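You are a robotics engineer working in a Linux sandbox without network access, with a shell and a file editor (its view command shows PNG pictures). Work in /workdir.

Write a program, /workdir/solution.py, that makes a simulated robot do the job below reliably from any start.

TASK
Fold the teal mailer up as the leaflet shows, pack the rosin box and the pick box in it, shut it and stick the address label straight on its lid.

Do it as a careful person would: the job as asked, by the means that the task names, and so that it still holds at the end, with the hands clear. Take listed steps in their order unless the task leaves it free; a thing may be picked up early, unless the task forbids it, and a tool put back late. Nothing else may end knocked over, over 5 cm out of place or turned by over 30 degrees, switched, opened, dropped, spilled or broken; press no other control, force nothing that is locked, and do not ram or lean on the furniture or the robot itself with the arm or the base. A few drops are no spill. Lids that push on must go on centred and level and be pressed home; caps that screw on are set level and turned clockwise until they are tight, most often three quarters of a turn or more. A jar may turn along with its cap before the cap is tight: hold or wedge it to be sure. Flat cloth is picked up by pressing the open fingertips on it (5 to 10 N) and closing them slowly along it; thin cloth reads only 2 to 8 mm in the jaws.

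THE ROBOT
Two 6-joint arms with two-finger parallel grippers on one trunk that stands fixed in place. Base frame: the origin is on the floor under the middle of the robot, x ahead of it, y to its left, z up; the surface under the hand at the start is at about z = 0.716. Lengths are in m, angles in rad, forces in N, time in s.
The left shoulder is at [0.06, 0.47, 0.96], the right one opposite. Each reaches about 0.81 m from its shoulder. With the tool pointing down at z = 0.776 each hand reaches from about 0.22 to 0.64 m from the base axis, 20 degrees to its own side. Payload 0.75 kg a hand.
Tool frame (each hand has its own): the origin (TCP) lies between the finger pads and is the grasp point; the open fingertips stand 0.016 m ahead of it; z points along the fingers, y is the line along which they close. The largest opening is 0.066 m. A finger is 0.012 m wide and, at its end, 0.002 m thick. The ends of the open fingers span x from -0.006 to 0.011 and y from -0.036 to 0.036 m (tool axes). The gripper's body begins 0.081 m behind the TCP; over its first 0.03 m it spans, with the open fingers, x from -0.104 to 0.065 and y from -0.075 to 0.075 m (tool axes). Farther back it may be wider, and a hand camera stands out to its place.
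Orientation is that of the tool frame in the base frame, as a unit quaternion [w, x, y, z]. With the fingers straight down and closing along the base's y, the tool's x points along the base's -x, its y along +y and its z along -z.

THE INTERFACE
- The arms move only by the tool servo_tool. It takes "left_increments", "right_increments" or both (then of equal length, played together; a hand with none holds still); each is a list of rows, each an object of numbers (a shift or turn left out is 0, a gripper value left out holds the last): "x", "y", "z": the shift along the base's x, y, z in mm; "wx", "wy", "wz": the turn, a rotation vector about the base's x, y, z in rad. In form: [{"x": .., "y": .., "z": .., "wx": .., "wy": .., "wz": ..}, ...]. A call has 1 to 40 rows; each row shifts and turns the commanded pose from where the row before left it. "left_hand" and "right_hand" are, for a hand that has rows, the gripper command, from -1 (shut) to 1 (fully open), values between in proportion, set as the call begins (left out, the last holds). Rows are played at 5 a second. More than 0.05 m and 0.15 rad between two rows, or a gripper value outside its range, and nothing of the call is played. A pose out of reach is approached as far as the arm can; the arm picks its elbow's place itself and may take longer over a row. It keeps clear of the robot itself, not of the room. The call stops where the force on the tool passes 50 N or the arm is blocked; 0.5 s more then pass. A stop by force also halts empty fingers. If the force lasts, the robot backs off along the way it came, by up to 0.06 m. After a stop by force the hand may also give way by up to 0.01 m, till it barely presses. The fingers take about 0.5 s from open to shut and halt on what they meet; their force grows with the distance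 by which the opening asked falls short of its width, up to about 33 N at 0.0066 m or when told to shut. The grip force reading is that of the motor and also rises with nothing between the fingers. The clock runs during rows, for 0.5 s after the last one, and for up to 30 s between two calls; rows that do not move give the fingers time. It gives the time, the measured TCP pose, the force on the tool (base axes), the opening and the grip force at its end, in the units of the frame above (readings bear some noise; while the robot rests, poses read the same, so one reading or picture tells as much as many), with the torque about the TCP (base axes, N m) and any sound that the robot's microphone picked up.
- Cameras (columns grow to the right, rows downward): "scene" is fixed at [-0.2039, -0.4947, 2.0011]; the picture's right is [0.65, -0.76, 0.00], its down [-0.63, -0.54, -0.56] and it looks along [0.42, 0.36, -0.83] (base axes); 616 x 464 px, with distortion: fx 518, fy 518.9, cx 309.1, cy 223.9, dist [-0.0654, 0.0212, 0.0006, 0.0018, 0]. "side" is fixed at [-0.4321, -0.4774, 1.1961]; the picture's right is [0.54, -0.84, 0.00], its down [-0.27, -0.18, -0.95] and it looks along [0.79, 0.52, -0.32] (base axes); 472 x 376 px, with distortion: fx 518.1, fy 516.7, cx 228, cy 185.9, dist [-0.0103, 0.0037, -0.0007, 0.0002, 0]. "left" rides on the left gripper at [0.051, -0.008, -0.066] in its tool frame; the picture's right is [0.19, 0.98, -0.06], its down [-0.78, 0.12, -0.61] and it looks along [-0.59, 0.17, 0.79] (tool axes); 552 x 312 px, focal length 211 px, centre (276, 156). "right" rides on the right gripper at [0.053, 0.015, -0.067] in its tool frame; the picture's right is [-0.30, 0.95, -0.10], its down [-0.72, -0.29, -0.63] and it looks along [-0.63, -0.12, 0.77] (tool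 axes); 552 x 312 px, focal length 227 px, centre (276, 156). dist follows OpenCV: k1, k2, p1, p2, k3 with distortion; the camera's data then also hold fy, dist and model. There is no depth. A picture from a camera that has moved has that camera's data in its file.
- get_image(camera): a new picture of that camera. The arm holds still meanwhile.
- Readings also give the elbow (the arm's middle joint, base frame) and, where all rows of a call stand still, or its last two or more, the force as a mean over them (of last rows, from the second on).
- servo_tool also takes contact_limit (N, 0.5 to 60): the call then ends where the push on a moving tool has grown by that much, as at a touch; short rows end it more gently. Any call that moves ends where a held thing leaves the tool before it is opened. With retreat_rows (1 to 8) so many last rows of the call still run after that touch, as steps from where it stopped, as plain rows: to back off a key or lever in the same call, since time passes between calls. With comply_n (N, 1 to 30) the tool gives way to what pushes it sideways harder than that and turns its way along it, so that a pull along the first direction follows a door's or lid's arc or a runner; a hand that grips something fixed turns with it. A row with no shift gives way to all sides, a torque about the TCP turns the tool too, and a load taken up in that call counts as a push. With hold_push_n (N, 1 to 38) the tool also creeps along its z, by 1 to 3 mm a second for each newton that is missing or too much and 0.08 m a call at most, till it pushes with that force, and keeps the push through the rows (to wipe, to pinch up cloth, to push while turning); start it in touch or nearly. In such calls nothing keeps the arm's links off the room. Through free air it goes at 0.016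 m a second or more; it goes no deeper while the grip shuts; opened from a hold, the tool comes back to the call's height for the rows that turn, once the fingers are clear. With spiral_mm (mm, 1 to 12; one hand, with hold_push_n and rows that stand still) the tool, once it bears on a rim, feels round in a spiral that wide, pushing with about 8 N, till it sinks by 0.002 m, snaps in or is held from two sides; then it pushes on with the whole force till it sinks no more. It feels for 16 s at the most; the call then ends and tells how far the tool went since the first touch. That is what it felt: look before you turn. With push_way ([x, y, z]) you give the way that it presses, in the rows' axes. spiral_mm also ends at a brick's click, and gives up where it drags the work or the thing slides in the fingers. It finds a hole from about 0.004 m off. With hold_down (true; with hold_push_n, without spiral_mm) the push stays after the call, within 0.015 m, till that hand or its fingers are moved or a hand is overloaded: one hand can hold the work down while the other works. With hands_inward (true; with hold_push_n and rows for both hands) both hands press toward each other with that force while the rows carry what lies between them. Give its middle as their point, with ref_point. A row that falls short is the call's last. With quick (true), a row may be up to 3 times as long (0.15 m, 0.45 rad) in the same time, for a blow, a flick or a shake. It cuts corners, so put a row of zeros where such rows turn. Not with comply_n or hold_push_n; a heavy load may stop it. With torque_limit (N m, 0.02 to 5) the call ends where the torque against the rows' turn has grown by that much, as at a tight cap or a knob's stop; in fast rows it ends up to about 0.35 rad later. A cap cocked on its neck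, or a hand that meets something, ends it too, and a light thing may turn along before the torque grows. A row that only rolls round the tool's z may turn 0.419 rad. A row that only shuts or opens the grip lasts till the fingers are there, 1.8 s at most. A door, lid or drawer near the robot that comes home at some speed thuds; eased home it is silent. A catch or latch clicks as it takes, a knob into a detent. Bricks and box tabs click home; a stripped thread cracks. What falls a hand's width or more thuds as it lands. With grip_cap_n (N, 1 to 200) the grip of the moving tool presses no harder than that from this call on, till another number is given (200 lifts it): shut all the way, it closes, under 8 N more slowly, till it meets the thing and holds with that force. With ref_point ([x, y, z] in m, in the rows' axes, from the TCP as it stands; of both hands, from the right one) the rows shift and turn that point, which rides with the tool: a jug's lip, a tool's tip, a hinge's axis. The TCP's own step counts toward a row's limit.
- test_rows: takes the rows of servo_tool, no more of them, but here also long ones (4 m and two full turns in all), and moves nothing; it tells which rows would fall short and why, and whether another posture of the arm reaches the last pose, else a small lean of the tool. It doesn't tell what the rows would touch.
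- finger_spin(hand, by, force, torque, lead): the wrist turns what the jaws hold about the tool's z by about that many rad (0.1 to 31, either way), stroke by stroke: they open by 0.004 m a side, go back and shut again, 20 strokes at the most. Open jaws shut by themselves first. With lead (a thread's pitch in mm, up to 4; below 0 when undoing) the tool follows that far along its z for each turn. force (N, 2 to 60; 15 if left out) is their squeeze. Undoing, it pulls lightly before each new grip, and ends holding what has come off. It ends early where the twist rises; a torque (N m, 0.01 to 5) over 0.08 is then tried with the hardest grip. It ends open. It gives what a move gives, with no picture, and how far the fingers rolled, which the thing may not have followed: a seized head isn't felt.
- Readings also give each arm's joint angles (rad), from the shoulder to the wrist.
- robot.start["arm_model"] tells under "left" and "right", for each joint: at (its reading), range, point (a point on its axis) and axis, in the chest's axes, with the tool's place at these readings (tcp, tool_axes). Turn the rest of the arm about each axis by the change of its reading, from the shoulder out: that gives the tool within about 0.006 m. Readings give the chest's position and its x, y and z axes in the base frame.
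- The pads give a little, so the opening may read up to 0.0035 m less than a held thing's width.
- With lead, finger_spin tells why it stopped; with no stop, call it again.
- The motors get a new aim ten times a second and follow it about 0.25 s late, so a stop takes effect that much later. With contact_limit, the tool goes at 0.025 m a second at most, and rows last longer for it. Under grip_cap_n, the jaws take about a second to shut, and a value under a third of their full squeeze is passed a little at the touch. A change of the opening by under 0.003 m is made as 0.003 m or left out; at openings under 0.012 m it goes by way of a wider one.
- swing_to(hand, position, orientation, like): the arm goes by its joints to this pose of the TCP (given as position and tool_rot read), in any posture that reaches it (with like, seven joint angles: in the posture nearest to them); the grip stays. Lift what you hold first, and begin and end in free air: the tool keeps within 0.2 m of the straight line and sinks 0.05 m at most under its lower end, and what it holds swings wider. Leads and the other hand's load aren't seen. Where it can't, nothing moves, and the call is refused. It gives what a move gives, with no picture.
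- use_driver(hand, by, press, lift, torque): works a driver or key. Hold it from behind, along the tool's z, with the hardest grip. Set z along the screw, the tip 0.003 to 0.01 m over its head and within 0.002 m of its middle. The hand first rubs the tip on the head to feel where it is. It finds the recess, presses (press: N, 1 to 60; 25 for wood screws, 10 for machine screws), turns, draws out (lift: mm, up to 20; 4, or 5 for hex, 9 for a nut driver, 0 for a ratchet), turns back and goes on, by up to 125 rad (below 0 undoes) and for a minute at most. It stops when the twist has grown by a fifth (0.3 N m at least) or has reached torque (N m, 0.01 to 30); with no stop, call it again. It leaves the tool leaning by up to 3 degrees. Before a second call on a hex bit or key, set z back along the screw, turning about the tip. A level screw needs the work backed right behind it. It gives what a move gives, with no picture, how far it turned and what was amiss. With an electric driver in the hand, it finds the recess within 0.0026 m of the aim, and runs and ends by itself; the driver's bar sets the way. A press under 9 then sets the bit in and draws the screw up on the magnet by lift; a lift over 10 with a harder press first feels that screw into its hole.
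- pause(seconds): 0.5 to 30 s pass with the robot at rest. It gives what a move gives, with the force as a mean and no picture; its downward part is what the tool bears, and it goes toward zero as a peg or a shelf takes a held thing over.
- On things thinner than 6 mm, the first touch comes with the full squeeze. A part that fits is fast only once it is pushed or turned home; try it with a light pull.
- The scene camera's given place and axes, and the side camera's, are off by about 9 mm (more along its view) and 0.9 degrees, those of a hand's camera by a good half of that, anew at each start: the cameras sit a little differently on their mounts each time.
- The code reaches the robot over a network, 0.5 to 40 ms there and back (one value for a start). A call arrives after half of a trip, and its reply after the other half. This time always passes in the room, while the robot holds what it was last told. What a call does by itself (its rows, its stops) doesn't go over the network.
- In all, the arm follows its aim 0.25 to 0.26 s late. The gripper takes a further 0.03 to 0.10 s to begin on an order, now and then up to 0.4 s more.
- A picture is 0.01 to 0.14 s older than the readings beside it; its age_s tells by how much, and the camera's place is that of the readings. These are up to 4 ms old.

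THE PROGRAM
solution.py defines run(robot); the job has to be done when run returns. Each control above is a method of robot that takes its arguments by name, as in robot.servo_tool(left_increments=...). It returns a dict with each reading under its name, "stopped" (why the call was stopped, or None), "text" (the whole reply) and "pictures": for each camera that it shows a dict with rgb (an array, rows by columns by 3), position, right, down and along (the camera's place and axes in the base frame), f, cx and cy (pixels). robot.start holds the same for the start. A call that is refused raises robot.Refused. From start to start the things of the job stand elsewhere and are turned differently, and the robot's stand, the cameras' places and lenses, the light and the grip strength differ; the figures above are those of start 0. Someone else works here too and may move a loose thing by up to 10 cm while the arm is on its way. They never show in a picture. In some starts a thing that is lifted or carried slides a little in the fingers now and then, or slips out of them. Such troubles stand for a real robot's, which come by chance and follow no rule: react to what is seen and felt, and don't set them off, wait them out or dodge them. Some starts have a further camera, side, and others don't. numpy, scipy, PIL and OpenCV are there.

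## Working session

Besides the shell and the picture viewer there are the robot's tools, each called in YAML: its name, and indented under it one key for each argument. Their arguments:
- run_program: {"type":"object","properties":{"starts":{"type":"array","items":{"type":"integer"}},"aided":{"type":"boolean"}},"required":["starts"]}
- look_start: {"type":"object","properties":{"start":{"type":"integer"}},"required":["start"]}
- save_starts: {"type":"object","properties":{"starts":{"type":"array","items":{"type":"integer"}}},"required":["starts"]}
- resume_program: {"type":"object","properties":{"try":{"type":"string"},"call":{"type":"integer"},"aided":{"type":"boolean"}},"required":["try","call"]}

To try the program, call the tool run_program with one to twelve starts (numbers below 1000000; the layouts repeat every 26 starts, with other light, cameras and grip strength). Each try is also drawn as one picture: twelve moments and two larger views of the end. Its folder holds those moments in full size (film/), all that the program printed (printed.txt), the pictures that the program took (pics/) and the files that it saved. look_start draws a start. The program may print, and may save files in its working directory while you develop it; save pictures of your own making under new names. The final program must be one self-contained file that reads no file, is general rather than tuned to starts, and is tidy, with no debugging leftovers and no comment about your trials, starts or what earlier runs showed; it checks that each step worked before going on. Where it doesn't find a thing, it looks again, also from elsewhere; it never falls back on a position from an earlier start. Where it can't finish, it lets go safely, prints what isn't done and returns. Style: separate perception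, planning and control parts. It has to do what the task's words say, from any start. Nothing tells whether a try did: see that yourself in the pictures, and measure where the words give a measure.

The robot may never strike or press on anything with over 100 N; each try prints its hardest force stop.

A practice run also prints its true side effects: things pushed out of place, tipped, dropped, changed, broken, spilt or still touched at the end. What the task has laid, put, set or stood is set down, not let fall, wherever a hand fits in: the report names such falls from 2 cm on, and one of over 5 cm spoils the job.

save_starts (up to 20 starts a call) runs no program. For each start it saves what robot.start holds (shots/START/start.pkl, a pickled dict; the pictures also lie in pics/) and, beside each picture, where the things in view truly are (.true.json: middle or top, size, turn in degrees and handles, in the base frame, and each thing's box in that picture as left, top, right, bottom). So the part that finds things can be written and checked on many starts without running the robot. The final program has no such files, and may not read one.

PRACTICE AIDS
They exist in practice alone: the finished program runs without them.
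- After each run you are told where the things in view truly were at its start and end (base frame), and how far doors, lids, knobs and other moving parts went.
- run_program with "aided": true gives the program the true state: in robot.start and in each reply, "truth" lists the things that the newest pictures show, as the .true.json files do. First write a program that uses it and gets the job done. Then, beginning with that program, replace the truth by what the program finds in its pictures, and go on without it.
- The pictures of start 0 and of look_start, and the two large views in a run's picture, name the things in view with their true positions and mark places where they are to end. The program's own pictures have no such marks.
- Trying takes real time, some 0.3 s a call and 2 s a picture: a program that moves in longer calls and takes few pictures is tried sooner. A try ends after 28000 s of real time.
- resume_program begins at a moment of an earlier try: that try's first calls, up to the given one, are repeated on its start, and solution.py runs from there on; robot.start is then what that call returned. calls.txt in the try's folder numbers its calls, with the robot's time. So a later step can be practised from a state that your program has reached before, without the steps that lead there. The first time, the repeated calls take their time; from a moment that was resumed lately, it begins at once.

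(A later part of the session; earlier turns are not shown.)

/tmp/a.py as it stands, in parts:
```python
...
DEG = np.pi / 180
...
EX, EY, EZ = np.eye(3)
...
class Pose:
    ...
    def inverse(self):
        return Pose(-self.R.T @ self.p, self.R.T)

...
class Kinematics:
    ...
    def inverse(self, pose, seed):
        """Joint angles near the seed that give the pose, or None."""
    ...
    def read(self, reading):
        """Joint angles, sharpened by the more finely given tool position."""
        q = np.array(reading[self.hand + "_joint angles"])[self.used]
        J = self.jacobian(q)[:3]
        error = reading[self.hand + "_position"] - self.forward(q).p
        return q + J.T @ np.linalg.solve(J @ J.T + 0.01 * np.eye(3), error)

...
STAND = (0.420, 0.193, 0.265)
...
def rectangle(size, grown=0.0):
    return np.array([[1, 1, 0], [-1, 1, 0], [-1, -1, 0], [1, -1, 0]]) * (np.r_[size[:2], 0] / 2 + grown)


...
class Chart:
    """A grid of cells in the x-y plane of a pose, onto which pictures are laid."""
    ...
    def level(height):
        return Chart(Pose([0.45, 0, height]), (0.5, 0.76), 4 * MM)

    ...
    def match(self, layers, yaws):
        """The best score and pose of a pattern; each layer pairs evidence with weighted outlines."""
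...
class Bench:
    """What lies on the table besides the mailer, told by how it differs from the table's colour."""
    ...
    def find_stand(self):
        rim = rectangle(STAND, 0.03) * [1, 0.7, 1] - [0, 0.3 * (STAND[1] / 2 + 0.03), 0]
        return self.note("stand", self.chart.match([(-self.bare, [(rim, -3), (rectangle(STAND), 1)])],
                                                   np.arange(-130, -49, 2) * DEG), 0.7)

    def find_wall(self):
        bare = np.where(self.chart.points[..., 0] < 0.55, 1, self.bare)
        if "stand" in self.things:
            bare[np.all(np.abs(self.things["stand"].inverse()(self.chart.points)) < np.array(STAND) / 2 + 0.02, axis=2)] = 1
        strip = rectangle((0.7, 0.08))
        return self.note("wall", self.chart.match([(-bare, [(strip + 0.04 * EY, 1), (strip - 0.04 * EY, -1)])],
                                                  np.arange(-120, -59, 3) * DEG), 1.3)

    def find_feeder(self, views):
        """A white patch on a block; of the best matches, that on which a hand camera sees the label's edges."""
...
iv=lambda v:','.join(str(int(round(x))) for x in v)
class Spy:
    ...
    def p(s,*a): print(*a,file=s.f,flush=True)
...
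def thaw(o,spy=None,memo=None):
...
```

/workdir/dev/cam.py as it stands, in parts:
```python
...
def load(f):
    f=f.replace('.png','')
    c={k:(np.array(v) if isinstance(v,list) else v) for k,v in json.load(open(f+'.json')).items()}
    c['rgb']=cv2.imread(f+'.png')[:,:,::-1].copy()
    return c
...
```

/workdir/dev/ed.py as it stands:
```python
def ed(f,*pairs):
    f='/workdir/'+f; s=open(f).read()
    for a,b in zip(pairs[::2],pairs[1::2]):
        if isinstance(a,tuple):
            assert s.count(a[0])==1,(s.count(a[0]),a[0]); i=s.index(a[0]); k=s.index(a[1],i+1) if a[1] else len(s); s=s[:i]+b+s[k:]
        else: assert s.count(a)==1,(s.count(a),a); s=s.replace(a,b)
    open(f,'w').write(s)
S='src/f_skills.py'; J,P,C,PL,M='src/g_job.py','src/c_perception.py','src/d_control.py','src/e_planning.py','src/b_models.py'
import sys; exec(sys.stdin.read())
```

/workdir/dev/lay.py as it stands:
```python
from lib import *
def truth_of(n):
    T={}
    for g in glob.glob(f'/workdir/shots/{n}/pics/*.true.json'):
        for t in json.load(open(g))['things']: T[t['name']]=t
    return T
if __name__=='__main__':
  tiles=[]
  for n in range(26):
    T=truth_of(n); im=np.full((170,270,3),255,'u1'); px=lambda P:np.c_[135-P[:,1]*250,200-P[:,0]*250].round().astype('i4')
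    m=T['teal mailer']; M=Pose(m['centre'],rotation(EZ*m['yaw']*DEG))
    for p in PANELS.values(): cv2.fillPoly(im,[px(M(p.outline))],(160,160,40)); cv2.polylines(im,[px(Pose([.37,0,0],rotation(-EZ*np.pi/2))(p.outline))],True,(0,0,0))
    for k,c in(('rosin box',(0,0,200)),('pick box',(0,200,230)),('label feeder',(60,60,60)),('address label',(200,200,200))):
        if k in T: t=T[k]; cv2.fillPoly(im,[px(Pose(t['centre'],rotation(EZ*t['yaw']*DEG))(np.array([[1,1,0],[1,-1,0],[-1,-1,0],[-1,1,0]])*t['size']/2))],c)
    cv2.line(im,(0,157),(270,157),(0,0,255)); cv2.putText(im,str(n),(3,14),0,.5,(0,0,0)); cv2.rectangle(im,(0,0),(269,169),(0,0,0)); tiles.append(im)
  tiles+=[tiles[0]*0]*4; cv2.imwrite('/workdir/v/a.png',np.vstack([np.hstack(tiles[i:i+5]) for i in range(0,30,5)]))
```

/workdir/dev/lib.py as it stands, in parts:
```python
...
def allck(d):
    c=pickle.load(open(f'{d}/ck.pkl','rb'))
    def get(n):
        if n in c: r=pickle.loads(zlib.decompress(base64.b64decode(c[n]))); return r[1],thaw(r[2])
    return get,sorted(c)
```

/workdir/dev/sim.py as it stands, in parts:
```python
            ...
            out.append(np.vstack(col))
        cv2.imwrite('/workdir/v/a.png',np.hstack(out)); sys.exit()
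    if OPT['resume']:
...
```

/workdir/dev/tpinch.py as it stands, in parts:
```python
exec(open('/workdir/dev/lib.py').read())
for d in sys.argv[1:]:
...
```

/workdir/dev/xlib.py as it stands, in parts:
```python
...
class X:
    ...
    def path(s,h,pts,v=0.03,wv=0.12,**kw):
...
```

```bash
cd /workdir && sed -n 395,548p src/c_perception.py; sed -n 573,640p src/c_perception.py
```

```text
            self.state, self.cov = copy.deepcopy(before)
            self.assume_creases(guess, 12)
            self.place_all(views)
            self.search_mailer(views)
            good, sought = np.sum([self.see_mailer(view) for view in views], axis=0)
            teal = self.cover(self.place_all(views)).sum() / len(views)
            trials.append(((0.95 if guess else 1) * good - sought / 3 + 4000 * teal, self.state, self.cov))
        _, self.state, self.cov = max(trials, key=lambda trial: trial[0])
        votes = self.cover(self.place_all(views))
        return votes[votes > 0].sum() > 0.7 * np.abs(votes).sum()


class Chart:
    """A grid of cells in the x-y plane of a pose, onto which pictures are laid."""

    def __init__(self, pose, reach, cell):
        self.cell = cell
        self.xs, self.ys = (np.arange(-round(r / cell), round(r / cell) + 1) * cell for r in reach)
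        self.points = pose(np.stack(np.meshgrid(self.xs, self.ys, 0), axis=-1)[:, :, 0])

    @staticmethod
    def level(height):
        return Chart(Pose([0.45, 0, height]), (0.5, 0.76), 4 * MM)

    def lay(self, view, image):
        return view.sample(image.astype(np.float32), view.project(self.points)) * view.shows(self.points)

    def edges(self, view):
        """How plainly the picture's colour steps along x, and along y."""
        colours = np.array([self.lay(view, channel) for channel in np.moveaxis(np.sqrt(view.rgb), 2, 0)])
        steps = np.linalg.norm(np.gradient(colours, axis=(2, 1)), axis=1) * view.shows(self.points, 8)
        return np.clip(steps - steps[::-1], 0, 1) ** 0.5

    def match(self, layers, yaws):
        """The best score and pose of a pattern; each layer pairs evidence with weighted outlines."""
        half = int(max(np.abs(outline).max() for _, parts in layers for outline, _ in parts) * 1.42 / self.cell)
        best = (-np.inf, None)
        for yaw in yaws:
            scores = 1
            for evidence, parts in layers:
                shape = np.zeros((2 * half + 1,) * 2, np.float32)
                for outline, weight in parts:
                    corners = (outline @ rotation(EZ * yaw).T)[:, :2] / self.cell + half
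                    cv2.fillConvexPoly(shape, np.round(corners * 16).astype(np.int32), weight, shift=4)
                fits = cv2.filter2D(evidence.astype(np.float32), -1, shape / shape[shape > 0].sum(), borderType=cv2.BORDER_CONSTANT)
                scores *= np.maximum(fits, 0) ** (1 / len(layers))
            _, score, _, (column, line) = cv2.minMaxLoc(scores)
            if score > best[0]:
                best = score, Pose(self.points[line, column], rotation(EZ * yaw))
        return best


def locate_blank(world, views):
    """A score and the rough pose of the flat blank: its shape matched to the teal seen on the table."""
    chart = Chart.level(world.table + CARD)
    evidence = sum(chart.lay(view, view.teal_votes) for view in views)
    return chart.match([(evidence, [(panel.outline, 1) for panel in PANELS.values()])], np.arange(-180, 180, 3) * DEG)


def fit_rectangle(views, guess, size, play, reach, turns):
    """The level rectangle near the guess whose sides show best in the pictures.

    Its size may differ by the share play. Gives its pose, its size and how plain its weakest side is.
    """
    best = (-np.inf,)
    for turn in turns:
        frame = guess.turned(turn)
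        chart = Chart(frame, np.array(size[:2]) / 2 + reach, 1 * MM)
        edges = np.mean([chart.edges(view) for view in views], axis=0)
        found = []
        for axis, (places, others) in enumerate(((chart.xs, chart.ys), (chart.ys, chart.xs))):
            profile = np.compress(np.abs(others) < 0.45 * size[1 - axis], edges[axis], axis).mean(axis=axis)
            pairs = np.sqrt(profile * profile[:, None] + 1e-6) * (np.abs((places - places[:, None]) / size[axis] - 1) <= play)
            pairs *= np.exp(-((places + places[:, None]) / 0.045) ** 2)
            sides = list(np.unravel_index(pairs.argmax(), pairs.shape))
            found.append((pairs.max(), places[sides].mean(), np.ptp(places[sides]), profile[sides].min()))
        scores, middle, sides, plain = np.array(found).T
        if scores.sum() > best[0]:
            best = scores.sum(), frame * Pose([*middle, 0]), sides, plain.min()
    return best[1:]


def trace_rectangle(views, guess, size, play):
    """fit_rectangle from coarse to fine."""
    guess, sides, _ = fit_rectangle(views, guess, size, play, 16 * MM, np.arange(-21, 22, 3) * DEG)
    return fit_rectangle(views, guess, sides, 0.06, 4 * MM, np.arange(-3, 3.1, 0.5) * DEG)


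class Bench:
    """What lies on the table besides the mailer, told by how it differs from the table's colour."""

    def __init__(self, world, views):
        """The views show the flat blank; the table's colour in each camera is taken from around it."""
        self.world = world
        self.things = {}    # poses of the middles of their footprints
        self.chart, self.bare = Chart.level(world.table), None
        ring = world.mailer(EDGES[1] + 20 * MM * EDGES[3])
        samples = {}
        for view in views:
            column, line = view.project(ring[view.shows(ring)]).astype(int).T
            samples.setdefault(view.camera, []).extend(view.chroma[line, column][view.teal_votes[line, column] < 0])
        self.wood = {camera: np.median(found, axis=0) for camera, found in samples.items() if len(found) > 20}

    def tint(self, view):
        """Each pixel's colour along the table's (1 = the same) and across it."""
        wood = self.wood[view.camera]
        return view.chroma @ wood / (wood @ wood), view.chroma @ [wood[1], -wood[0]] / (wood @ wood)

    def share(self, views, height, test):
        """For each cell at this height above the table: the share of the pictures in which it passes the test."""
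        chart = Chart.level(self.world.table + height)
        passed, seen = 0, 0.5
        for view in views:
            if view.camera in self.wood:
                passes = test(view)
                passed, seen = passed + chart.lay(view, passes), seen + chart.lay(view, passes | (view.brightness > 75))
        return passed / seen

    def is_bare(self, view):
        along, across = self.tint(view)
        return (np.abs(along - 1.15) < 0.55) & (np.abs(across) < 0.25) & (view.brightness > 60) | (view.teal_votes > 0)

    def is_white(self, view):
        return (self.tint(view)[0] < 0.6) & (view.rgb.min(axis=2) > 120) & (view.tealness < 0.08)

    def is_red(self, view):
        redder, yellower = np.moveaxis(view.chroma - self.wood[view.camera], 2, 0)
        return (redder > 0.25) & (redder > yellower + 0.3) & (view.brightness > 50)

    def is_yellow(self, view):
        redder, yellower = np.moveaxis(view.chroma - self.wood[view.camera], 2, 0)
        return (yellower - 1.5 * redder > 0.25) & (yellower > -0.1) & (view.brightness > 70) & (view.tealness < 0)

    def map_table(self, views):
        self.bare = np.clip(4 * (self.share(views, 0, self.is_bare) - 0.4), -1, 1)

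    def note(self, name, found, least):
        score, pose = found
        if score > least:
            self.things[name] = pose
        return score > least

    def find_stand(self):
        rim = rectangle(STAND, 0.03) * [1, 0.7, 1] - [0, 0.3 * (STAND[1] / 2 + 0.03), 0]
        return self.note("stand", self.chart.match([(-self.bare, [(rim, -3), (rectangle(STAND), 1)])],
                                                   np.arange(-130, -49, 2) * DEG), 0.7)

    def find_wall(self):
        bare = np.where(self.chart.points[..., 0] < 0.55, 1, self.bare)
        if "stand" in self.things:
            bare[np.all(np.abs(self.things["stand"].inverse()(self.chart.points)) < np.array(STAND) / 2 + 0.02, axis=2)] = 1
        strip = rectangle((0.7, 0.08))
        return self.note("wall", self.chart.match([(-bare, [(strip + 0.04 * EY, 1), (strip - 0.04 * EY, -1)])],
                                                  np.arange(-120, -59, 3) * DEG), 1.3)
    def find_box(self, name, views):
        groups = [views] + [[view] for view in views if view.camera in HANDS]
        return self.note(name, max((self.match_box(name, group) for group in groups), key=lambda found: found[0]), 0.15)

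    def follow_box(self, name, views):
        """Notice if views that were not aimed at a box plainly show that it has been shifted."""
        score, pose = self.match_box(name, views)
        if name in self.things and 25 * MM < np.linalg.norm(pose.p - self.things[name].p) < 120 * MM:
            self.note(name, (score, pose), 0.35)

    def spot_box(self, name, view, guess):
        """A score and the pose of a box's top near the guess, turned any way: by its edges and those of its band."""
        width, length = np.array(BOXES[name][:2]) / (2 * MM)
        strokes = [(0, x, y) for x in (-1, 1) for y in (-0.4, 0.4)] + [(1, 0, y) for y in (-1, -BOX_BAND, BOX_BAND, 1)]
        red, found = self.is_red(view), []
        for turn in np.arange(-90, 90, 6) * DEG:
            chart = Chart(guess.turned(turn), (0.1, 0.1), 2 * MM)
            sides, ends = chart.edges(view)
            lines = (cv2.dilate(cv2.blur(sides, (1, int(length / 2))), np.ones((1, 3))),
                     cv2.dilate(cv2.blur(ends, (int(0.9 * width), 1)), np.ones((3, 1))))
            scores = np.mean([shift(np.abs(lines[axis]) ** 0.5, (y * length / 2, x * width / 2), order=0)
                              for axis, x, y in strokes], axis=0) ** 2
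            scores *= (cv2.blur(chart.lay(view, red), (17, 17)) > 0.03) == (name == "rosin box")
            least_turn = wrap(turn, np.pi / 2) if width == length else turn
            found.append((scores.max(), Pose(chart.points.reshape(-1, 3)[scores.argmax()], guess.turned(least_turn).R)))
        return max(found, key=lambda each: each[0])

    def trace_box(self, name, view):
        """Sharpen a box's pose from a close view. Returns whether it is there."""
        lift = BOXES[name][2] * EZ
        score, top = self.spot_box(name, view, self.things[name].shifted(lift))
        top = fit_rectangle([view], top, BOXES[name], 0.12, 7 * MM, np.arange(-6, 6.1, 1) * DEG)[0]
        return self.note(name, (score, top.shifted(-lift)), 0.68)

    def packed(self, name):
        """Whether the box lies between the mailer's walls, clear of where the lid's flaps go."""
        if name not in self.things or self.world.creases["front"] < 45 * DEG:
            return False
        corners = (self.world.mailer.inverse() * self.things[name])(rectangle(BOXES[name]))
        return bool(np.all(np.abs(corners[:, :2]) < [78 * MM, 52 * MM]))

    def shows_label(self, view, pose):
        return Chart(pose, np.array(LABEL) / 2, 2 * MM).lay(view, self.is_white(view)).mean() > 0.15

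    def trace_label(self, views):
        """Sharpen the feeder's pose, height included, from close views of the label on it."""
        guess = self.things["feeder"] * LABEL_ON_FEEDER
        chart = Chart(Pose(guess.p), (0.16, 0.16), 2 * MM)
        white = np.mean([chart.lay(view, self.is_white(view)) for view in views], axis=0)
        score, found = chart.match([(white, [(rectangle(LABEL, 0.015), -0.7), (rectangle(LABEL), 1)])],
                                   guess.yaw + np.arange(-45, 46, 3) * DEG)
        if not self.note("feeder", (score, found * LABEL_ON_FEEDER.inverse()), 0.4):
            found = guess
        fits = [trace_rectangle([view], found, LABEL, 0.08) for view in views]
        weight = 0.05 * np.outer(EZ, EZ)
        pull = weight @ guess.p
        for view, (pose, _, _) in zip(views, fits):
            sight = unit(pose.p - view.pose.p)
            across = np.eye(3) - np.outer(sight, sight)
            weight, pull = weight + across, pull + across @ pose.p
        label = Pose(np.linalg.solve(weight, pull), fits[0][0].toward(fits[-1][0], 0.5).R)
        return self.note("feeder", (min(plain for _, _, plain in fits), label * LABEL_ON_FEEDER.inverse()), 0.55)
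```

```bash
cd /workdir && cat dev/lib.py; cat dev/devlib.py
```

```text
import glob,pickle,sys,json,os
src=''.join(open(f).read() for f in sorted(glob.glob('/workdir/src/*.py')))+open('/workdir/dev/devlib.py').read()
exec(compile(src,'all','exec'),globals())
def load_pics(d):
    P=pickle.load(open(f'/workdir/{d}/pics.pkl' if d[0]!='/' else d+'/pics.pkl','rb'))
    for p in P:
        if p['data']['rgb'].ndim<3: p['data']['rgb']=cv2.imdecode(p['data']['rgb'],1)
        p['world']=thaw(pickle.loads(p['world']))
    return P
def load_ck(d,n=None):
    c=pickle.load(open(f'/workdir/{d}/ck.pkl','rb')); n,T,o=pickle.loads(zlib.decompress(base64.b64decode(c[max(c) if n is None else n]))); return T,thaw(o)
def views_of(d):
    P=load_pics(d); T,j=load_ck(d); W=j.world; out=[]
    for p in P:
        v=View(p['camera'],p['data']); w=p['world']; s=W.state.copy()
        for h in HANDS: s[W.at[h,'drift']]=0
        w.state=s; w.place(v); v.n=p['n']; out.append(v)
    return out,W,T
S12=(0,2,3,5,6,7,13,15,16,19,23,25)

def allck(d):
    c=pickle.load(open(f'{d}/ck.pkl','rb'))
    def get(n):
        if n in c: r=pickle.loads(zlib.decompress(base64.b64decode(c[n]))); return r[1],thaw(r[2])
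    return get,sorted(c)
# ---------------------------------------------------------------- development only
import pickle, base64, zlib, traceback, time
np.set_printoptions(linewidth=200, suppress=True)
TN={'front':'front wall','back':'back wall','lid':'lid','tuck':'tuck flap'}
for _s in HANDS: TN.update({f'{_s} front ear':f'{_s} front ear',f'{_s} back ear':f'{_s} back ear',f'{_s} outer':f'{_s} outer wall',f'{_s} top':f'{_s} wall top',f'{_s} inner':f'{_s} inner wall',f'{_s} wing':f'{_s} lid wing'})
SHORT={n:''.join(w[0] for w in n.split()).upper() if ' ' in n else n for n in TN}
iv=lambda v:','.join(str(int(round(x))) for x in v)
class Spy:
    def __init__(s,robot):
        s.robot=robot; s.start=robot.start; s.Refused=robot.Refused; s.n=0; s.f=open('log.txt','w'); s.T={}; s.world=None; s.pics=[]; s.take(robot.start); s.goal={}; s.old=[]; s.wid={}
    def p(s,*a): print(*a,file=s.f,flush=True)
    def take(s,r):
        for t in r.get('truth') or []: s.T[t['name']]=t
        s.fresh={t['name'] for t in r.get('truth') or []}
    def state(s):
        m=s.T.get('teal mailer')
        if not m: return ''
        return ' '.join(f"{SHORT[n]}={s.T['teal mailer '+t]['now']:.0f}"+('' if 'teal mailer '+t in s.fresh else '?') for n,t in TN.items() if abs(s.T.get('teal mailer '+t,{}).get('now',0))>0.6)+f" M{','.join(str(round(v*1e3)) for v in m['centre'])}/{m['yaw']:.0f}"+(f"/tilt{m['tilt']}" if m['tilt'] else '')+('' if 'teal mailer' in s.fresh else '?')+''.join(f" {k[0].upper()}{iv(np.array(t['centre'])*1e3)}/{t['yaw']:.0f}"+(f"/t{t['tilt']:.0f}" if t.get('tilt') else '') for k,t in s.T.items() if k in('rosin box','pick box','address label'))
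    def servo_tool(s,**kw):
        r=s.robot.servo_tool(**kw); s.n+=1; s.take(r); s.last=kw; s.r=r
        return r
    def after(s):
        r=s.r; w=s.world; o=f'{s.n} '
        for h in HANDS:
            if h+'_increments' in s.last:
                t=w.mailer.inverse()*w.tip(h); o+=f"{h[0].upper()} {iv(t.p*1e3)} "
                e=w.mailer.R.T@(w.tip(h).p-s.goal[h].p)*1e3 if h in s.goal else np.zeros(3); F=w.mailer.R.T@r[h+'_contact_force']
                o+=(f"e{iv(e)} " if np.linalg.norm(e)>2 else '')+(f"F{iv(F)} " if np.linalg.norm(F)>15 else '')+(f"w{r[h+'_width']*1e3:.1f} " if abs(r[h+'_width']-s.wid.get(h,9))>4e-4 else ''); s.wid[h]=r[h+'_width']
        ex=[l for l in r['text'].split('\n') if not l.startswith(('left_','right_','t:','chest','stops so')) and 'allow' not in l]
        st=s.state().split(); old=getattr(s,'old',[]); s.old=st; s.p(' '.join(o.split()).replace('[ ','[').replace(' ]',']').replace('. ',' ').replace('.]',']'),'|',*[v for v in st if v.rstrip('?') not in [o.rstrip('?') for o in old]],*[e[:130] for e in ex if len(e)>2])
    def get_image(s,camera):
        r=s.robot.get_image(camera=camera); s.n+=1; s.take(r); s.lastpic=r['pictures'][camera]
        if s.world is not None: s.pics.append(dict(n=s.n,camera=camera,data={**r['pictures'][camera],'rgb':cv2.imencode('.png',r['pictures'][camera]['rgb'])[1]},world=pickle.dumps(freeze(s.world)),truth=dict(s.T)))
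        return r
    def __getattr__(s,k):
        def f(**kw):
            r=getattr(s.robot,k)(**kw); s.n+=1; s.take(r); s.p(s.n,k,[l for l in r['text'].split('\n') if not l.startswith(('left_','right_','t:','chest'))]); return r
        return f
def freeze(o):
    if isinstance(o,Spy): return ('@spy',)
    if type(o).__name__ in globals() and isinstance(globals()[type(o).__name__],type) and hasattr(o,'__dict__'): return ('@',type(o).__name__,id(o),{k:freeze(v) for k,v in o.__dict__.items()})
    if isinstance(o,dict): return {k:freeze(v) for k,v in o.items() if k not in('pictures',)}
    if type(o) in(list,tuple): return type(o)(freeze(v) for v in o)
    return o
def thaw(o,spy=None,memo=None):
    memo={} if memo is None else memo
    if isinstance(o,tuple) and len(o) and isinstance(o[0],str) and o[0]=='@spy': return spy
    if isinstance(o,tuple) and len(o) and isinstance(o[0],str) and o[0]=='@':
        if o[2] not in memo:
            c=globals()[o[1]]; x=memo[o[2]]=c.__new__(c); x.__dict__.update({k:thaw(v,spy,memo) for k,v in o[3].items()})
        return memo[o[2]]
    if isinstance(o,dict): return {k:thaw(v,spy,memo) for k,v in o.items()}
    if type(o) in(list,tuple): return type(o)(thaw(v,spy,memo) for v in o)
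    return o
def overlay(world,view,raw=None):
    im=np.ascontiguousarray((view.rgb if raw is None else raw)[:,:,::-1]).astype('u1'); im=cv2.resize(im,None,fx=2,fy=2,interpolation=cv2.INTER_CUBIC); world.place(view)
    poses=panel_poses(world.mailer,world.creases)
    for n,pn in PANELS.items():
        P=poses[n](pn.outline)
        for a,b in zip(P,np.roll(P,-1,0)):
            Q=a+np.linspace(0,1,max(2,int(np.linalg.norm(b-a)/0.004)))[:,None]*(b-a)
            for u in view.project(Q[view.shows(Q,0)]): cv2.circle(im,tuple((u*2+.5).round().astype(int).tolist()),1,(255,255,255),-1)
    if hasattr(view,'matches'):
        for u,n,o,f in zip(*view.matches[:4]): cv2.circle(im,tuple(((u+n*o*f)*2+.5).round().astype(int).tolist()),2,(0,255,0) if f and abs(o)<1.2 else (0,0,255),-1)
    return im[::-1,::-1] if view.camera in HANDS else im
def instrument(spy):
    call,move,see,find=Arms._call,Arms.move,World.see_mailer,World.find_mailer; seen=[]
    def _call(self,**kw):
        r=call(self,**kw); spy.world=self.world; spy.after(); return r
    def _move(self,paths,*a,**kw):
        autock(self)
        spy.goal={h:p if isinstance(p,Pose) else list(p)[-1] for h,p in paths.items()}; return move(self,paths,*a,**kw)
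    def tell(self,*a):
        m=spy.T.get('teal mailer'); tr=lambda n:spy.T.get('teal mailer '+TN[n],{}).get('now',0)
        spy.p('  see',*a,*([f"err {iv((self.mailer.p-m['centre'])[:2]*1e3)}/{self.mailer.yaw/DEG-m['yaw']:.1f}",*[f'{SHORT[n]}{v/DEG-tr(n):+.0f}' for n,v in self.creases.items() if abs(v/DEG-tr(n))>(12 if n[-3:] in('ear','top','ner') else 4)]] if m else [pp(self.mailer)]))
    def _see(self,view,*a,**kw):
        r=see(self,view,*a,**kw)
        if seen: seen.append(r)
        elif view.camera in HANDS: tell(self,view.camera[:2],f'{r[0]}/{r[1]}')
        return r
    def _find(self,views,guesses):
        seen[:]=[0]; r=find(self,views,guesses); t=np.reshape(seen[1:],(-1,len(views),2)).sum(1); seen[:]=[]; tell(self,*[f'{a}/{b}' for a,b in t]); return r
    World.find_mailer=_find
    jp=Arms.joint_path
    def _jp(self,hand,*a,**kw):
        q=jp(self,hand,*a,**kw)
        if q is not None and (q[:,4].min()<.25 or self.world.arms[hand].slack(q)<.06): spy.p('   tight',hand,'j5',q[:,4].min().round(2),'slack',self.world.arms[hand].slack(q).round(2))
        return q
    Arms.joint_path=_jp; grip=Arms.grip
    def _grip(self,*a,**kw): autock(self); return grip(self,*a,**kw)
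    Arms._call,Arms.move,World.see_mailer,Arms.grip=_call,_move,_see,_grip
def checkpoint(name,obj):
    open(f'ck_{name}.txt','w').write(f'{SPY.n}\n'+base64.b64encode(zlib.compress(pickle.dumps((SPY.n,SPY.T,freeze(obj))))).decode()); SPY.p('CHECKPOINT',name,SPY.n)
CK={}
def autock(a):
    SPY.a=a; CK[SPY.n]=base64.b64encode(zlib.compress(pickle.dumps((SPY.n,SPY.T,freeze(getattr(SPY,'job',None) if 'job' in SPY.__dict__ else a))),1)).decode()
def restore():
    SPY.n,T,o=pickle.loads(zlib.decompress(base64.b64decode(STATE))); SPY.T={**T,**SPY.T}; return thaw(o,SPY)
def snap(*cams):
    for c in cams:
        im=SPY.get_image(camera=c)['pictures'][c]['rgb'][:,:,::-1]; cv2.imwrite(f's{SPY.n:03d}_{c}.jpg',im[::-1,::-1] if c in HANDS else im,[1,95])
    SPY.p(SPY.n,'snap',*cams,'|',SPY.state())
def run(robot):
    global SPY
    SPY=Spy(robot); instrument(SPY)
    try: main(SPY)
    except Exception as e:
        tb=traceback.extract_tb(e.__traceback__)[2:]; SPY.p('EXC',repr(e),'>'.join(t.name for t in tb)); SPY.p('  ',*[t.line[:150] for t in tb if t.name not in('go','fly','_move','move','_rows','settle','reach')][-1:])
        t=e.__traceback__
        while t.tb_next: t=t.tb_next
        q=t.tb_frame.f_locals.get('path')
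        if isinstance(q,np.ndarray): SPY.p('  q',q.min(0).round(2),q.max(0).round(2))
    finally:
        pickle.dump(SPY.pics,open('pics.pkl','wb'))
        if 'a' in SPY.__dict__: autock(SPY.a)
        pickle.dump(CK,open('ck.pkl','wb'))
```

```bash
cd /workdir && ls -la runs/*/ck.pkl | awk '{print $5/1e6, $9}' | awk '$1>3' | wc -l; ls -la runs/*/ck.pkl | awk '$5>3e6{printf "%s ", $9}' | sed 's/runs\///g; s/\/ck.pkl//g'; echo; ls /tmp/*.pkl; df -h /workdir /tmp | tail -2; cat dev/tbench.py
```

```text
50
026_start13 029_start13 033_start13 034_start13 036_start13 044_start9 047_start9 049_start9 051_start9 052_start9 061_start6 062_start2 067_start2 067_start20 067_start23 067_start3 068_start13 069_start13 070_start13 071_start13 072_start13 073_start13 074_start13 076_start28 077_start28 078_start31 079_start31 080_start31 081_start31 083_start31 084_start31 085_start28 088_start45 096_start50 098_start54 099_start54 100_start101 100_start52 100_start54 100_start62 101_start101 101_start32 101_start54 101_start55 101_start56 101_start57 101_start61 101_start66 101_start72 101_start97 
/tmp/bench.pkl
/tmp/h1.pkl
/tmp/h2.pkl
/dev/vda        252G  7.2G   75G   9% /
/dev/vda        252G  7.2G   75G   9% /
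import sys; sys.path.insert(0,'/workdir/dev')
from lay import *
out={}
for n in S12:
    V,W,T=views_of(f'runs/056_start{n}')
    b=Bench(W,V); vs=V[-8:]+[[v for v in V[:-8] if v.camera==h][-1] for h in HANDS]
    b.map_table(vs); b.find_stand(); b.find_feeder(vs); s=b.find_wall(); w=b.things.get('wall',Pose()); print(n,f'{s:.2f}',iv(w.p[:2]*1e3),round(w.yaw/DEG),end=' | ')
    for nm in BOXES: b.things[nm]=b.find_box(nm,vs)[1].shifted(-BOXES[nm][2]*EZ)
    out[n]=freeze(b)
pickle.dump(out,open('/tmp/bench.pkl','wb'))
```

```bash
cd /workdir && cat > dev/maps.py <<'E'
# collects the first table map of every run with checkpoints into dev/maps.pkl
exec(open('/workdir/dev/lib.py').read())
F='/workdir/dev/maps.pkl'
M=pickle.load(open(F,'rb')) if os.path.exists(F) else {}
for n,b in pickle.load(open('/tmp/bench.pkl','rb')).items():
    b=thaw(b); M.setdefault(n,(b.bare.astype('f2'),b.world.table))
for d in sorted(glob.glob('runs/*_start*')):
    n=int(d.split('start')[1])
    if n in M or not os.path.exists(d+'/ck.pkl') or int(d[5:8])<58: continue
    try:
        get,ks=allck(d)
        for k in ks:
            j=get(k)[1]
            if getattr(j,'bench',None) is not None and j.bench.bare is not None:
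                M[n]=(j.bench.bare.astype('f2'),j.world.table); break
    except Exception as e: print(d,e)
pickle.dump(M,open(F,'wb')); print(sorted(M))
E
python3 dev/maps.py
cat > dev/tstand.py <<'E'
exec(open('/workdir/dev/lib.py').read())
M=pickle.load(open('/workdir/dev/maps.pkl','rb')); ims=[]
for n in sorted(M,key=lambda n:(n%26,n)):
    if sys.argv[1:] and str(n) not in sys.argv[1:]: continue
    b=Bench.__new__(Bench); b.things={}; b.bare=M[n][0].astype('f4'); b.chart=Chart.level(M[n][1]); sc={}
    def note(name,found,least): sc[name]=found[0]; return Bench.note(b,name,found,least)
    b.note=note; b.find_stand(); b.find_wall()
    print(n%26,n,*[f"{k} {sc[k]:.2f} {iv(p.p[:2]*1e3)}/{p.yaw/DEG:.0f}" for k,p in b.things.items()])
    im=cv2.cvtColor(((b.bare+1)*110).astype('u1'),cv2.COLOR_GRAY2BGR)
    px=lambda P:((P[:,:2]-b.chart.points[0,0,:2])/b.chart.cell).round().astype('i4')
    if 'stand' in b.things: cv2.polylines(im,[px(b.things['stand'](rectangle(STAND)))],True,(0,0,255),2)
    if 'wall' in b.things: cv2.polylines(im,[px(b.things['wall'](rectangle((3,0))))],True,(0,200,0),2)
    im=np.ascontiguousarray(im[::-1]); cv2.putText(im,f'{n%26}:{n}',(3,20),0,.7,(255,160,0),2); ims.append(cv2.resize(im,None,fx=.7,fy=.7,interpolation=cv2.INTER_AREA))
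C=min(10,len(ims)); ims+=[ims[0]*0]*(-len(ims)%C)
cv2.imwrite('/workdir/v/a.png',np.vstack([np.hstack(ims[i:i+C]) for i in range(0,len(ims),C)]))
E
python3 dev/tstand.py
```

```text
[0, 2, 3, 5, 6, 7, 13, 15, 16, 19, 20, 23, 25, 28, 31, 32, 45, 50, 52, 54, 55, 56, 57, 61, 62, 66, 72, 97, 101]
0 0 stand 1.25 774,356/-104
0 52 stand 1.33 766,356/-102 wall 1.94 782,-228/-105
2 2 stand 1.45 650,288/-116 wall 1.96 770,-208/-99
2 28 stand 1.32 650,288/-116 wall 1.81 742,-392/-99
2 54 stand 1.47 654,288/-116 wall 1.95 746,-392/-99
3 3 stand 1.16 762,312/-106 wall 1.70 802,-196/-102
3 55 stand 1.23 762,320/-106 wall 1.39 846,92/-99
4 56 stand 1.24 534,492/-76 wall 1.53 694,396/-72
5 5 stand 1.38 658,372/-90 wall 1.89 794,-304/-99
5 31 stand 1.42 658,380/-90 wall 1.91 806,-240/-99
5 57 stand 1.43 662,376/-90 wall 2.00 790,-348/-99
6 6 stand 1.46 530,396/-90
6 32 stand 1.35 802,-552/-90 wall 1.54 546,408/-90
7 7 stand 1.44 538,464/-88 wall 1.99 750,-28/-84
9 61 stand 1.38 574,492/-78 wall 1.73 818,-136/-87
10 62 stand 1.43 558,496/-94 wall 1.99 746,24/-90
13 13 stand 1.37 554,560/-76 wall 1.95 750,324/-78
14 66 stand 1.38 750,384/-104 wall 1.68 762,-328/-99
15 15 stand 1.32 566,608/-88 wall 1.97 806,144/-81
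16 16 stand 1.43 554,492/-90 wall 1.75 766,80/-84
19 19 stand 1.04 874,-180/-104
19 45 stand 1.30 746,496/-102 wall 1.95 790,-84/-102
19 97 stand 1.32 758,512/-104 wall 1.54 842,16/-99
20 20 stand 1.43 590,436/-98 wall 1.93 718,-164/-99
20 72 stand 1.44 586,428/-98 wall 1.95 726,-72/-96
23 23 stand 1.33 750,344/-98 wall 1.96 734,-336/-105
23 101 stand 1.40 750,348/-98 wall 1.95 754,-252/-105
24 50 stand 1.38 638,400/-96 wall 1.95 794,-384/-93
25 25 stand 1.42 502,540/-90
```

View /workdir/v/a.png

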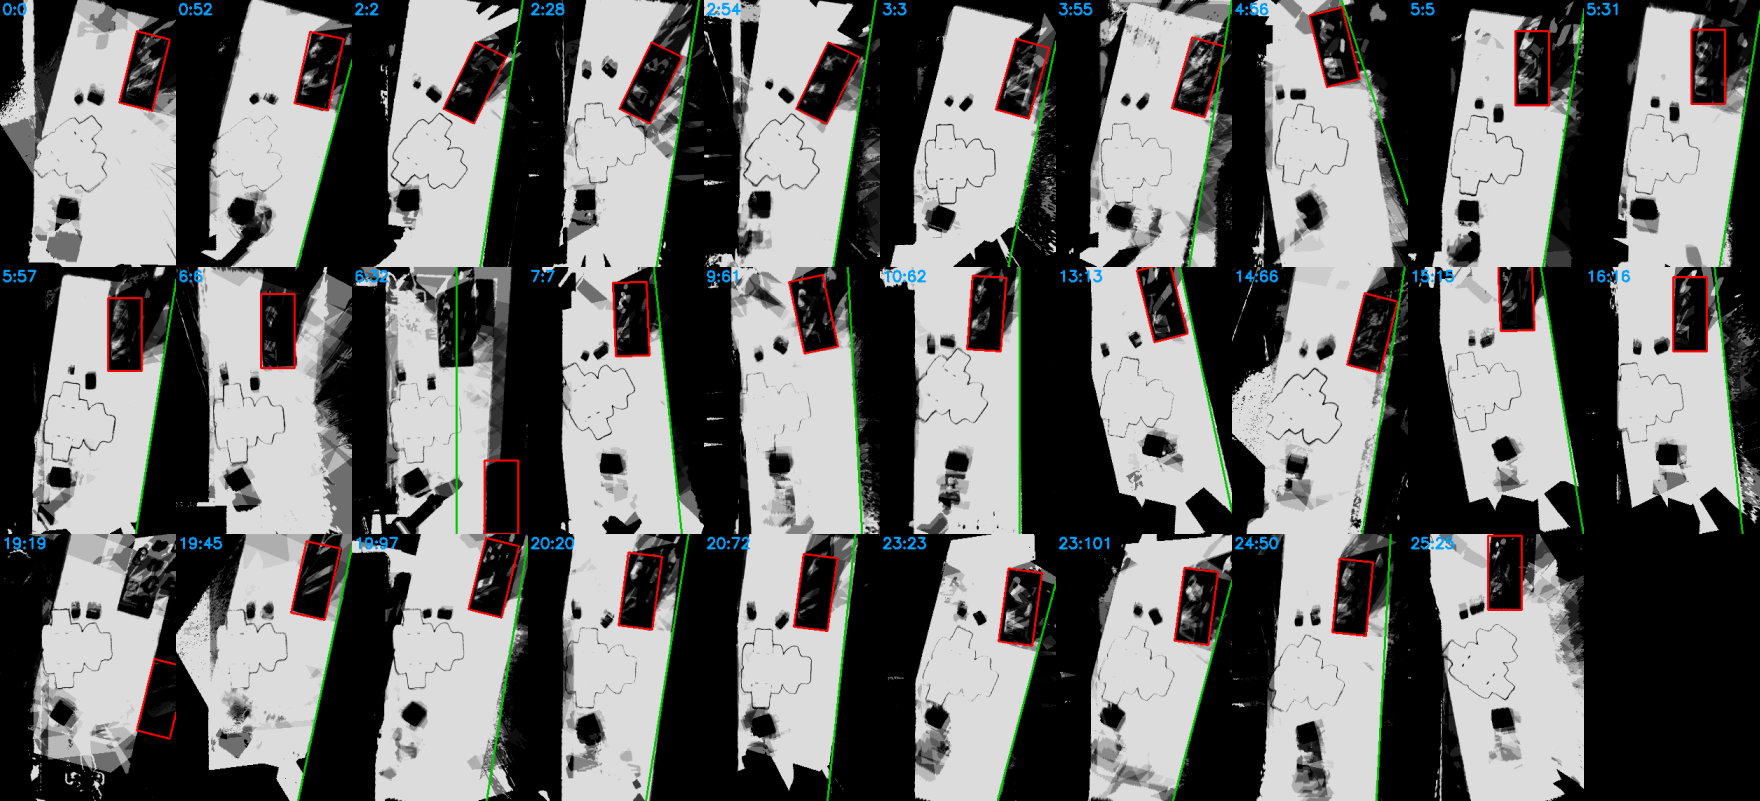

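```bash
cd /workdir && cp -r src /tmp/src_bak10 && python3 dev/ed.py <<'E'
ed(P,('    def find_stand(self):','    def find_feeder('),'''    def find_stand(self):
        """The leaflet's stand has bare table before it and beside one end."""
        width, depth, rim = *STAND[:2], 0.03
        front = rectangle((width, rim)) - (depth + rim) / 2 * EY
        ends = [rectangle((rim, 0.7 * depth)) + [side * (width + rim) / 2, -0.15 * depth, 0] for side in (1, -1)]
        found = [self.chart.match([(-self.bare, [(rectangle(STAND), 1)]), (self.bare, [(front, 1)]), (self.bare, [(end, 1)])],
                                  np.arange(-130, -49, 2) * DEG) for end in ends]
        return self.note("stand", max(found, key=lambda each: each[0]), 0.35)

    def find_wall(self):
        """The wall is where the bare table ends; the stand hides part of that edge."""
        bare, strip = self.bare * (self.chart.points[..., 0] > 0.55), rectangle((1.0, 0.08))
        if "stand" in self.things:
            bare[np.abs(self.things["stand"].inverse()(self.chart.points)[..., 0]) < STAND[0] / 2 + 0.02] = 0
        return self.note("wall", self.chart.match([(-bare, [(strip + 0.04 * EY, 1)]), (bare, [(strip - 0.04 * EY, 1)])],
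                                                  np.arange(-120, -59, 3) * DEG), 0.4)

''')
E
python3 dev/tstand.py
```

```text
0 0 stand 0.85 770,348/-104
0 52 stand 0.87 762,344/-104 wall 0.80 742,-380/-105
2 2 stand 0.92 646,288/-116 wall 0.67 750,-364/-99
2 28 stand 0.84 626,248/-116 wall 0.59 722,-536/-99
2 54 stand 0.88 646,280/-116 wall 0.66 758,-328/-99
3 3 stand 0.81 758,308/-106 wall 0.56 802,-200/-105
3 55 stand 0.81 758,312/-106 wall 0.40 842,-364/-87
4 56 stand 0.79 538,464/-76 wall 0.56 826,-240/-84
5 5 stand 0.84 654,368/-90 wall 0.76 798,-296/-99
5 31 stand 0.87 654,368/-90 wall 0.77 802,-336/-96
5 57 stand 0.90 658,372/-90 wall 0.85 802,-280/-99
6 6 stand 0.92 530,384/-88
6 32 stand 0.79 510,384/-78 wall 0.73 730,-264/-93
7 7 stand 0.91 534,456/-88 wall 0.74 766,-148/-84
9 61 stand 0.88 574,484/-78 wall 0.75 830,-192/-87
10 62 stand 0.91 554,488/-94 wall 0.93 750,-260/-90
13 13 stand 0.86 550,552/-76 wall 0.77 854,-108/-78
14 66 stand 0.91 746,376/-104 wall 0.68 758,-352/-99
15 15 stand 0.84 562,604/-88 wall 0.75 830,24/-81
16 16 stand 0.88 554,484/-90 wall 0.58 798,-140/-81
19 19 stand 0.69 834,-108/-84
19 45 stand 0.88 742,492/-104 wall 0.87 750,-268/-102
19 97 stand 0.89 754,508/-104 wall 0.56 802,-260/-99
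20 20 stand 0.91 586,428/-100 wall 0.82 706,-264/-96
20 72 stand 0.92 582,424/-98 wall 0.71 718,-136/-96
23 23 stand 0.83 746,328/-98 wall 0.80 722,-388/-105
23 101 stand 0.84 746,340/-98 wall 0.78 750,-272/-105
24 50 stand 0.91 634,396/-96 wall 0.81 802,-296/-93
25 25 stand 0.87 502,536/-92
```

View /workdir/v/a.png

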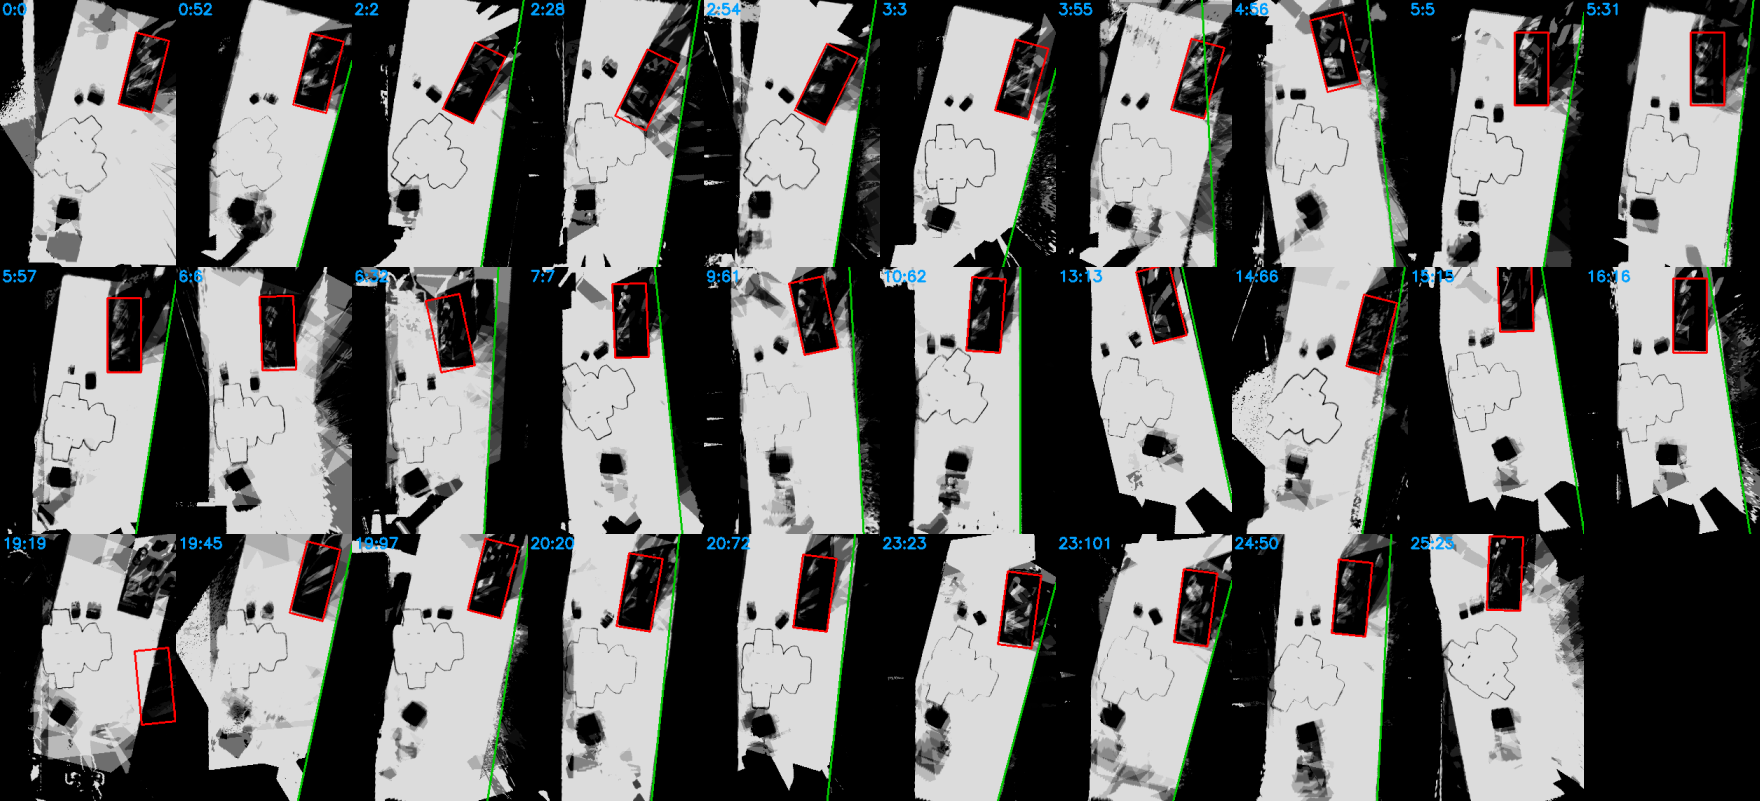

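```bash
cd /workdir && python3 dev/ed.py <<'E'
ed(P,('    def find_stand(self):','    def find_wall('),'''    def find_stand(self):
        """The leaflet's stand covers the table, which is bare before it and beside one end."""
        width, depth, rim = *STAND[:2], 0.03
        front = [(rectangle((width, rim)) - (depth - inside * rim) / 2 * EY, inside) for inside in (1, -1)]
        ends = [[(rectangle((rim, 0.8 * depth)) + [side * (width - inside * rim) / 2, -0.1 * depth, 0], inside)
                 for inside in (1, -1)] for side in (1, -1)]
        found = [self.chart.match([(-self.bare, parts) for parts in ([(rectangle(STAND), 1)], front, end)],
                                  np.arange(-130, -49, 2) * DEG) for end in ends]
        return self.note("stand", max(found, key=lambda each: each[0]), 0.5)

''')
E
python3 dev/tstand.py
```

```text
0 0 stand 1.35 774,352/-104
0 52 stand 1.35 766,352/-104 wall 0.81 742,-380/-105
2 2 stand 1.45 650,288/-116 wall 0.67 750,-364/-99
2 28 stand 1.29 646,288/-116 wall 0.62 754,-328/-99
2 54 stand 1.41 650,284/-116 wall 0.66 758,-328/-99
3 3 stand 1.28 762,308/-106 wall 0.56 802,-200/-105
3 55 stand 1.18 762,316/-106 wall 0.41 842,-364/-87
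4 56 stand 1.23 534,484/-76 wall 0.56 826,-240/-84
5 5 stand 1.40 658,368/-90 wall 0.76 798,-296/-99
5 31 stand 1.42 658,376/-90 wall 0.77 802,-336/-96
5 57 stand 1.50 662,372/-90 wall 0.85 802,-280/-99
6 6 stand 1.46 534,396/-90
6 32 stand 1.26 538,396/-90 wall 0.71 726,-332/-93
7 7 stand 1.44 534,456/-88 wall 0.74 766,-148/-84
9 61 stand 1.41 574,488/-78 wall 0.75 826,-180/-87
10 62 stand 1.45 558,492/-94 wall 0.93 750,-260/-90
13 13 stand 1.33 554,556/-76 wall 0.77 854,-108/-78
14 66 stand 1.44 750,380/-104 wall 0.68 758,-352/-99
15 15 stand 1.30 566,604/-90 wall 0.74 830,24/-81
16 16 stand 1.45 558,488/-90 wall 0.58 798,-140/-81
19 19 stand 0.99 766,500/-108 wall 0.67 790,-112/-102
19 45 stand 1.39 750,500/-104 wall 0.88 754,-256/-102
19 97 stand 1.39 758,508/-104 wall 0.56 802,-260/-99
20 20 stand 1.43 590,432/-100 wall 0.82 706,-264/-96
20 72 stand 1.47 586,424/-98 wall 0.71 718,-136/-96
23 23 stand 1.26 750,340/-98 wall 0.81 730,-356/-105
23 101 stand 1.28 746,344/-98 wall 0.78 750,-272/-105
24 50 stand 1.42 638,396/-96 wall 0.81 802,-296/-93
25 25 stand 1.40 502,536/-90
```

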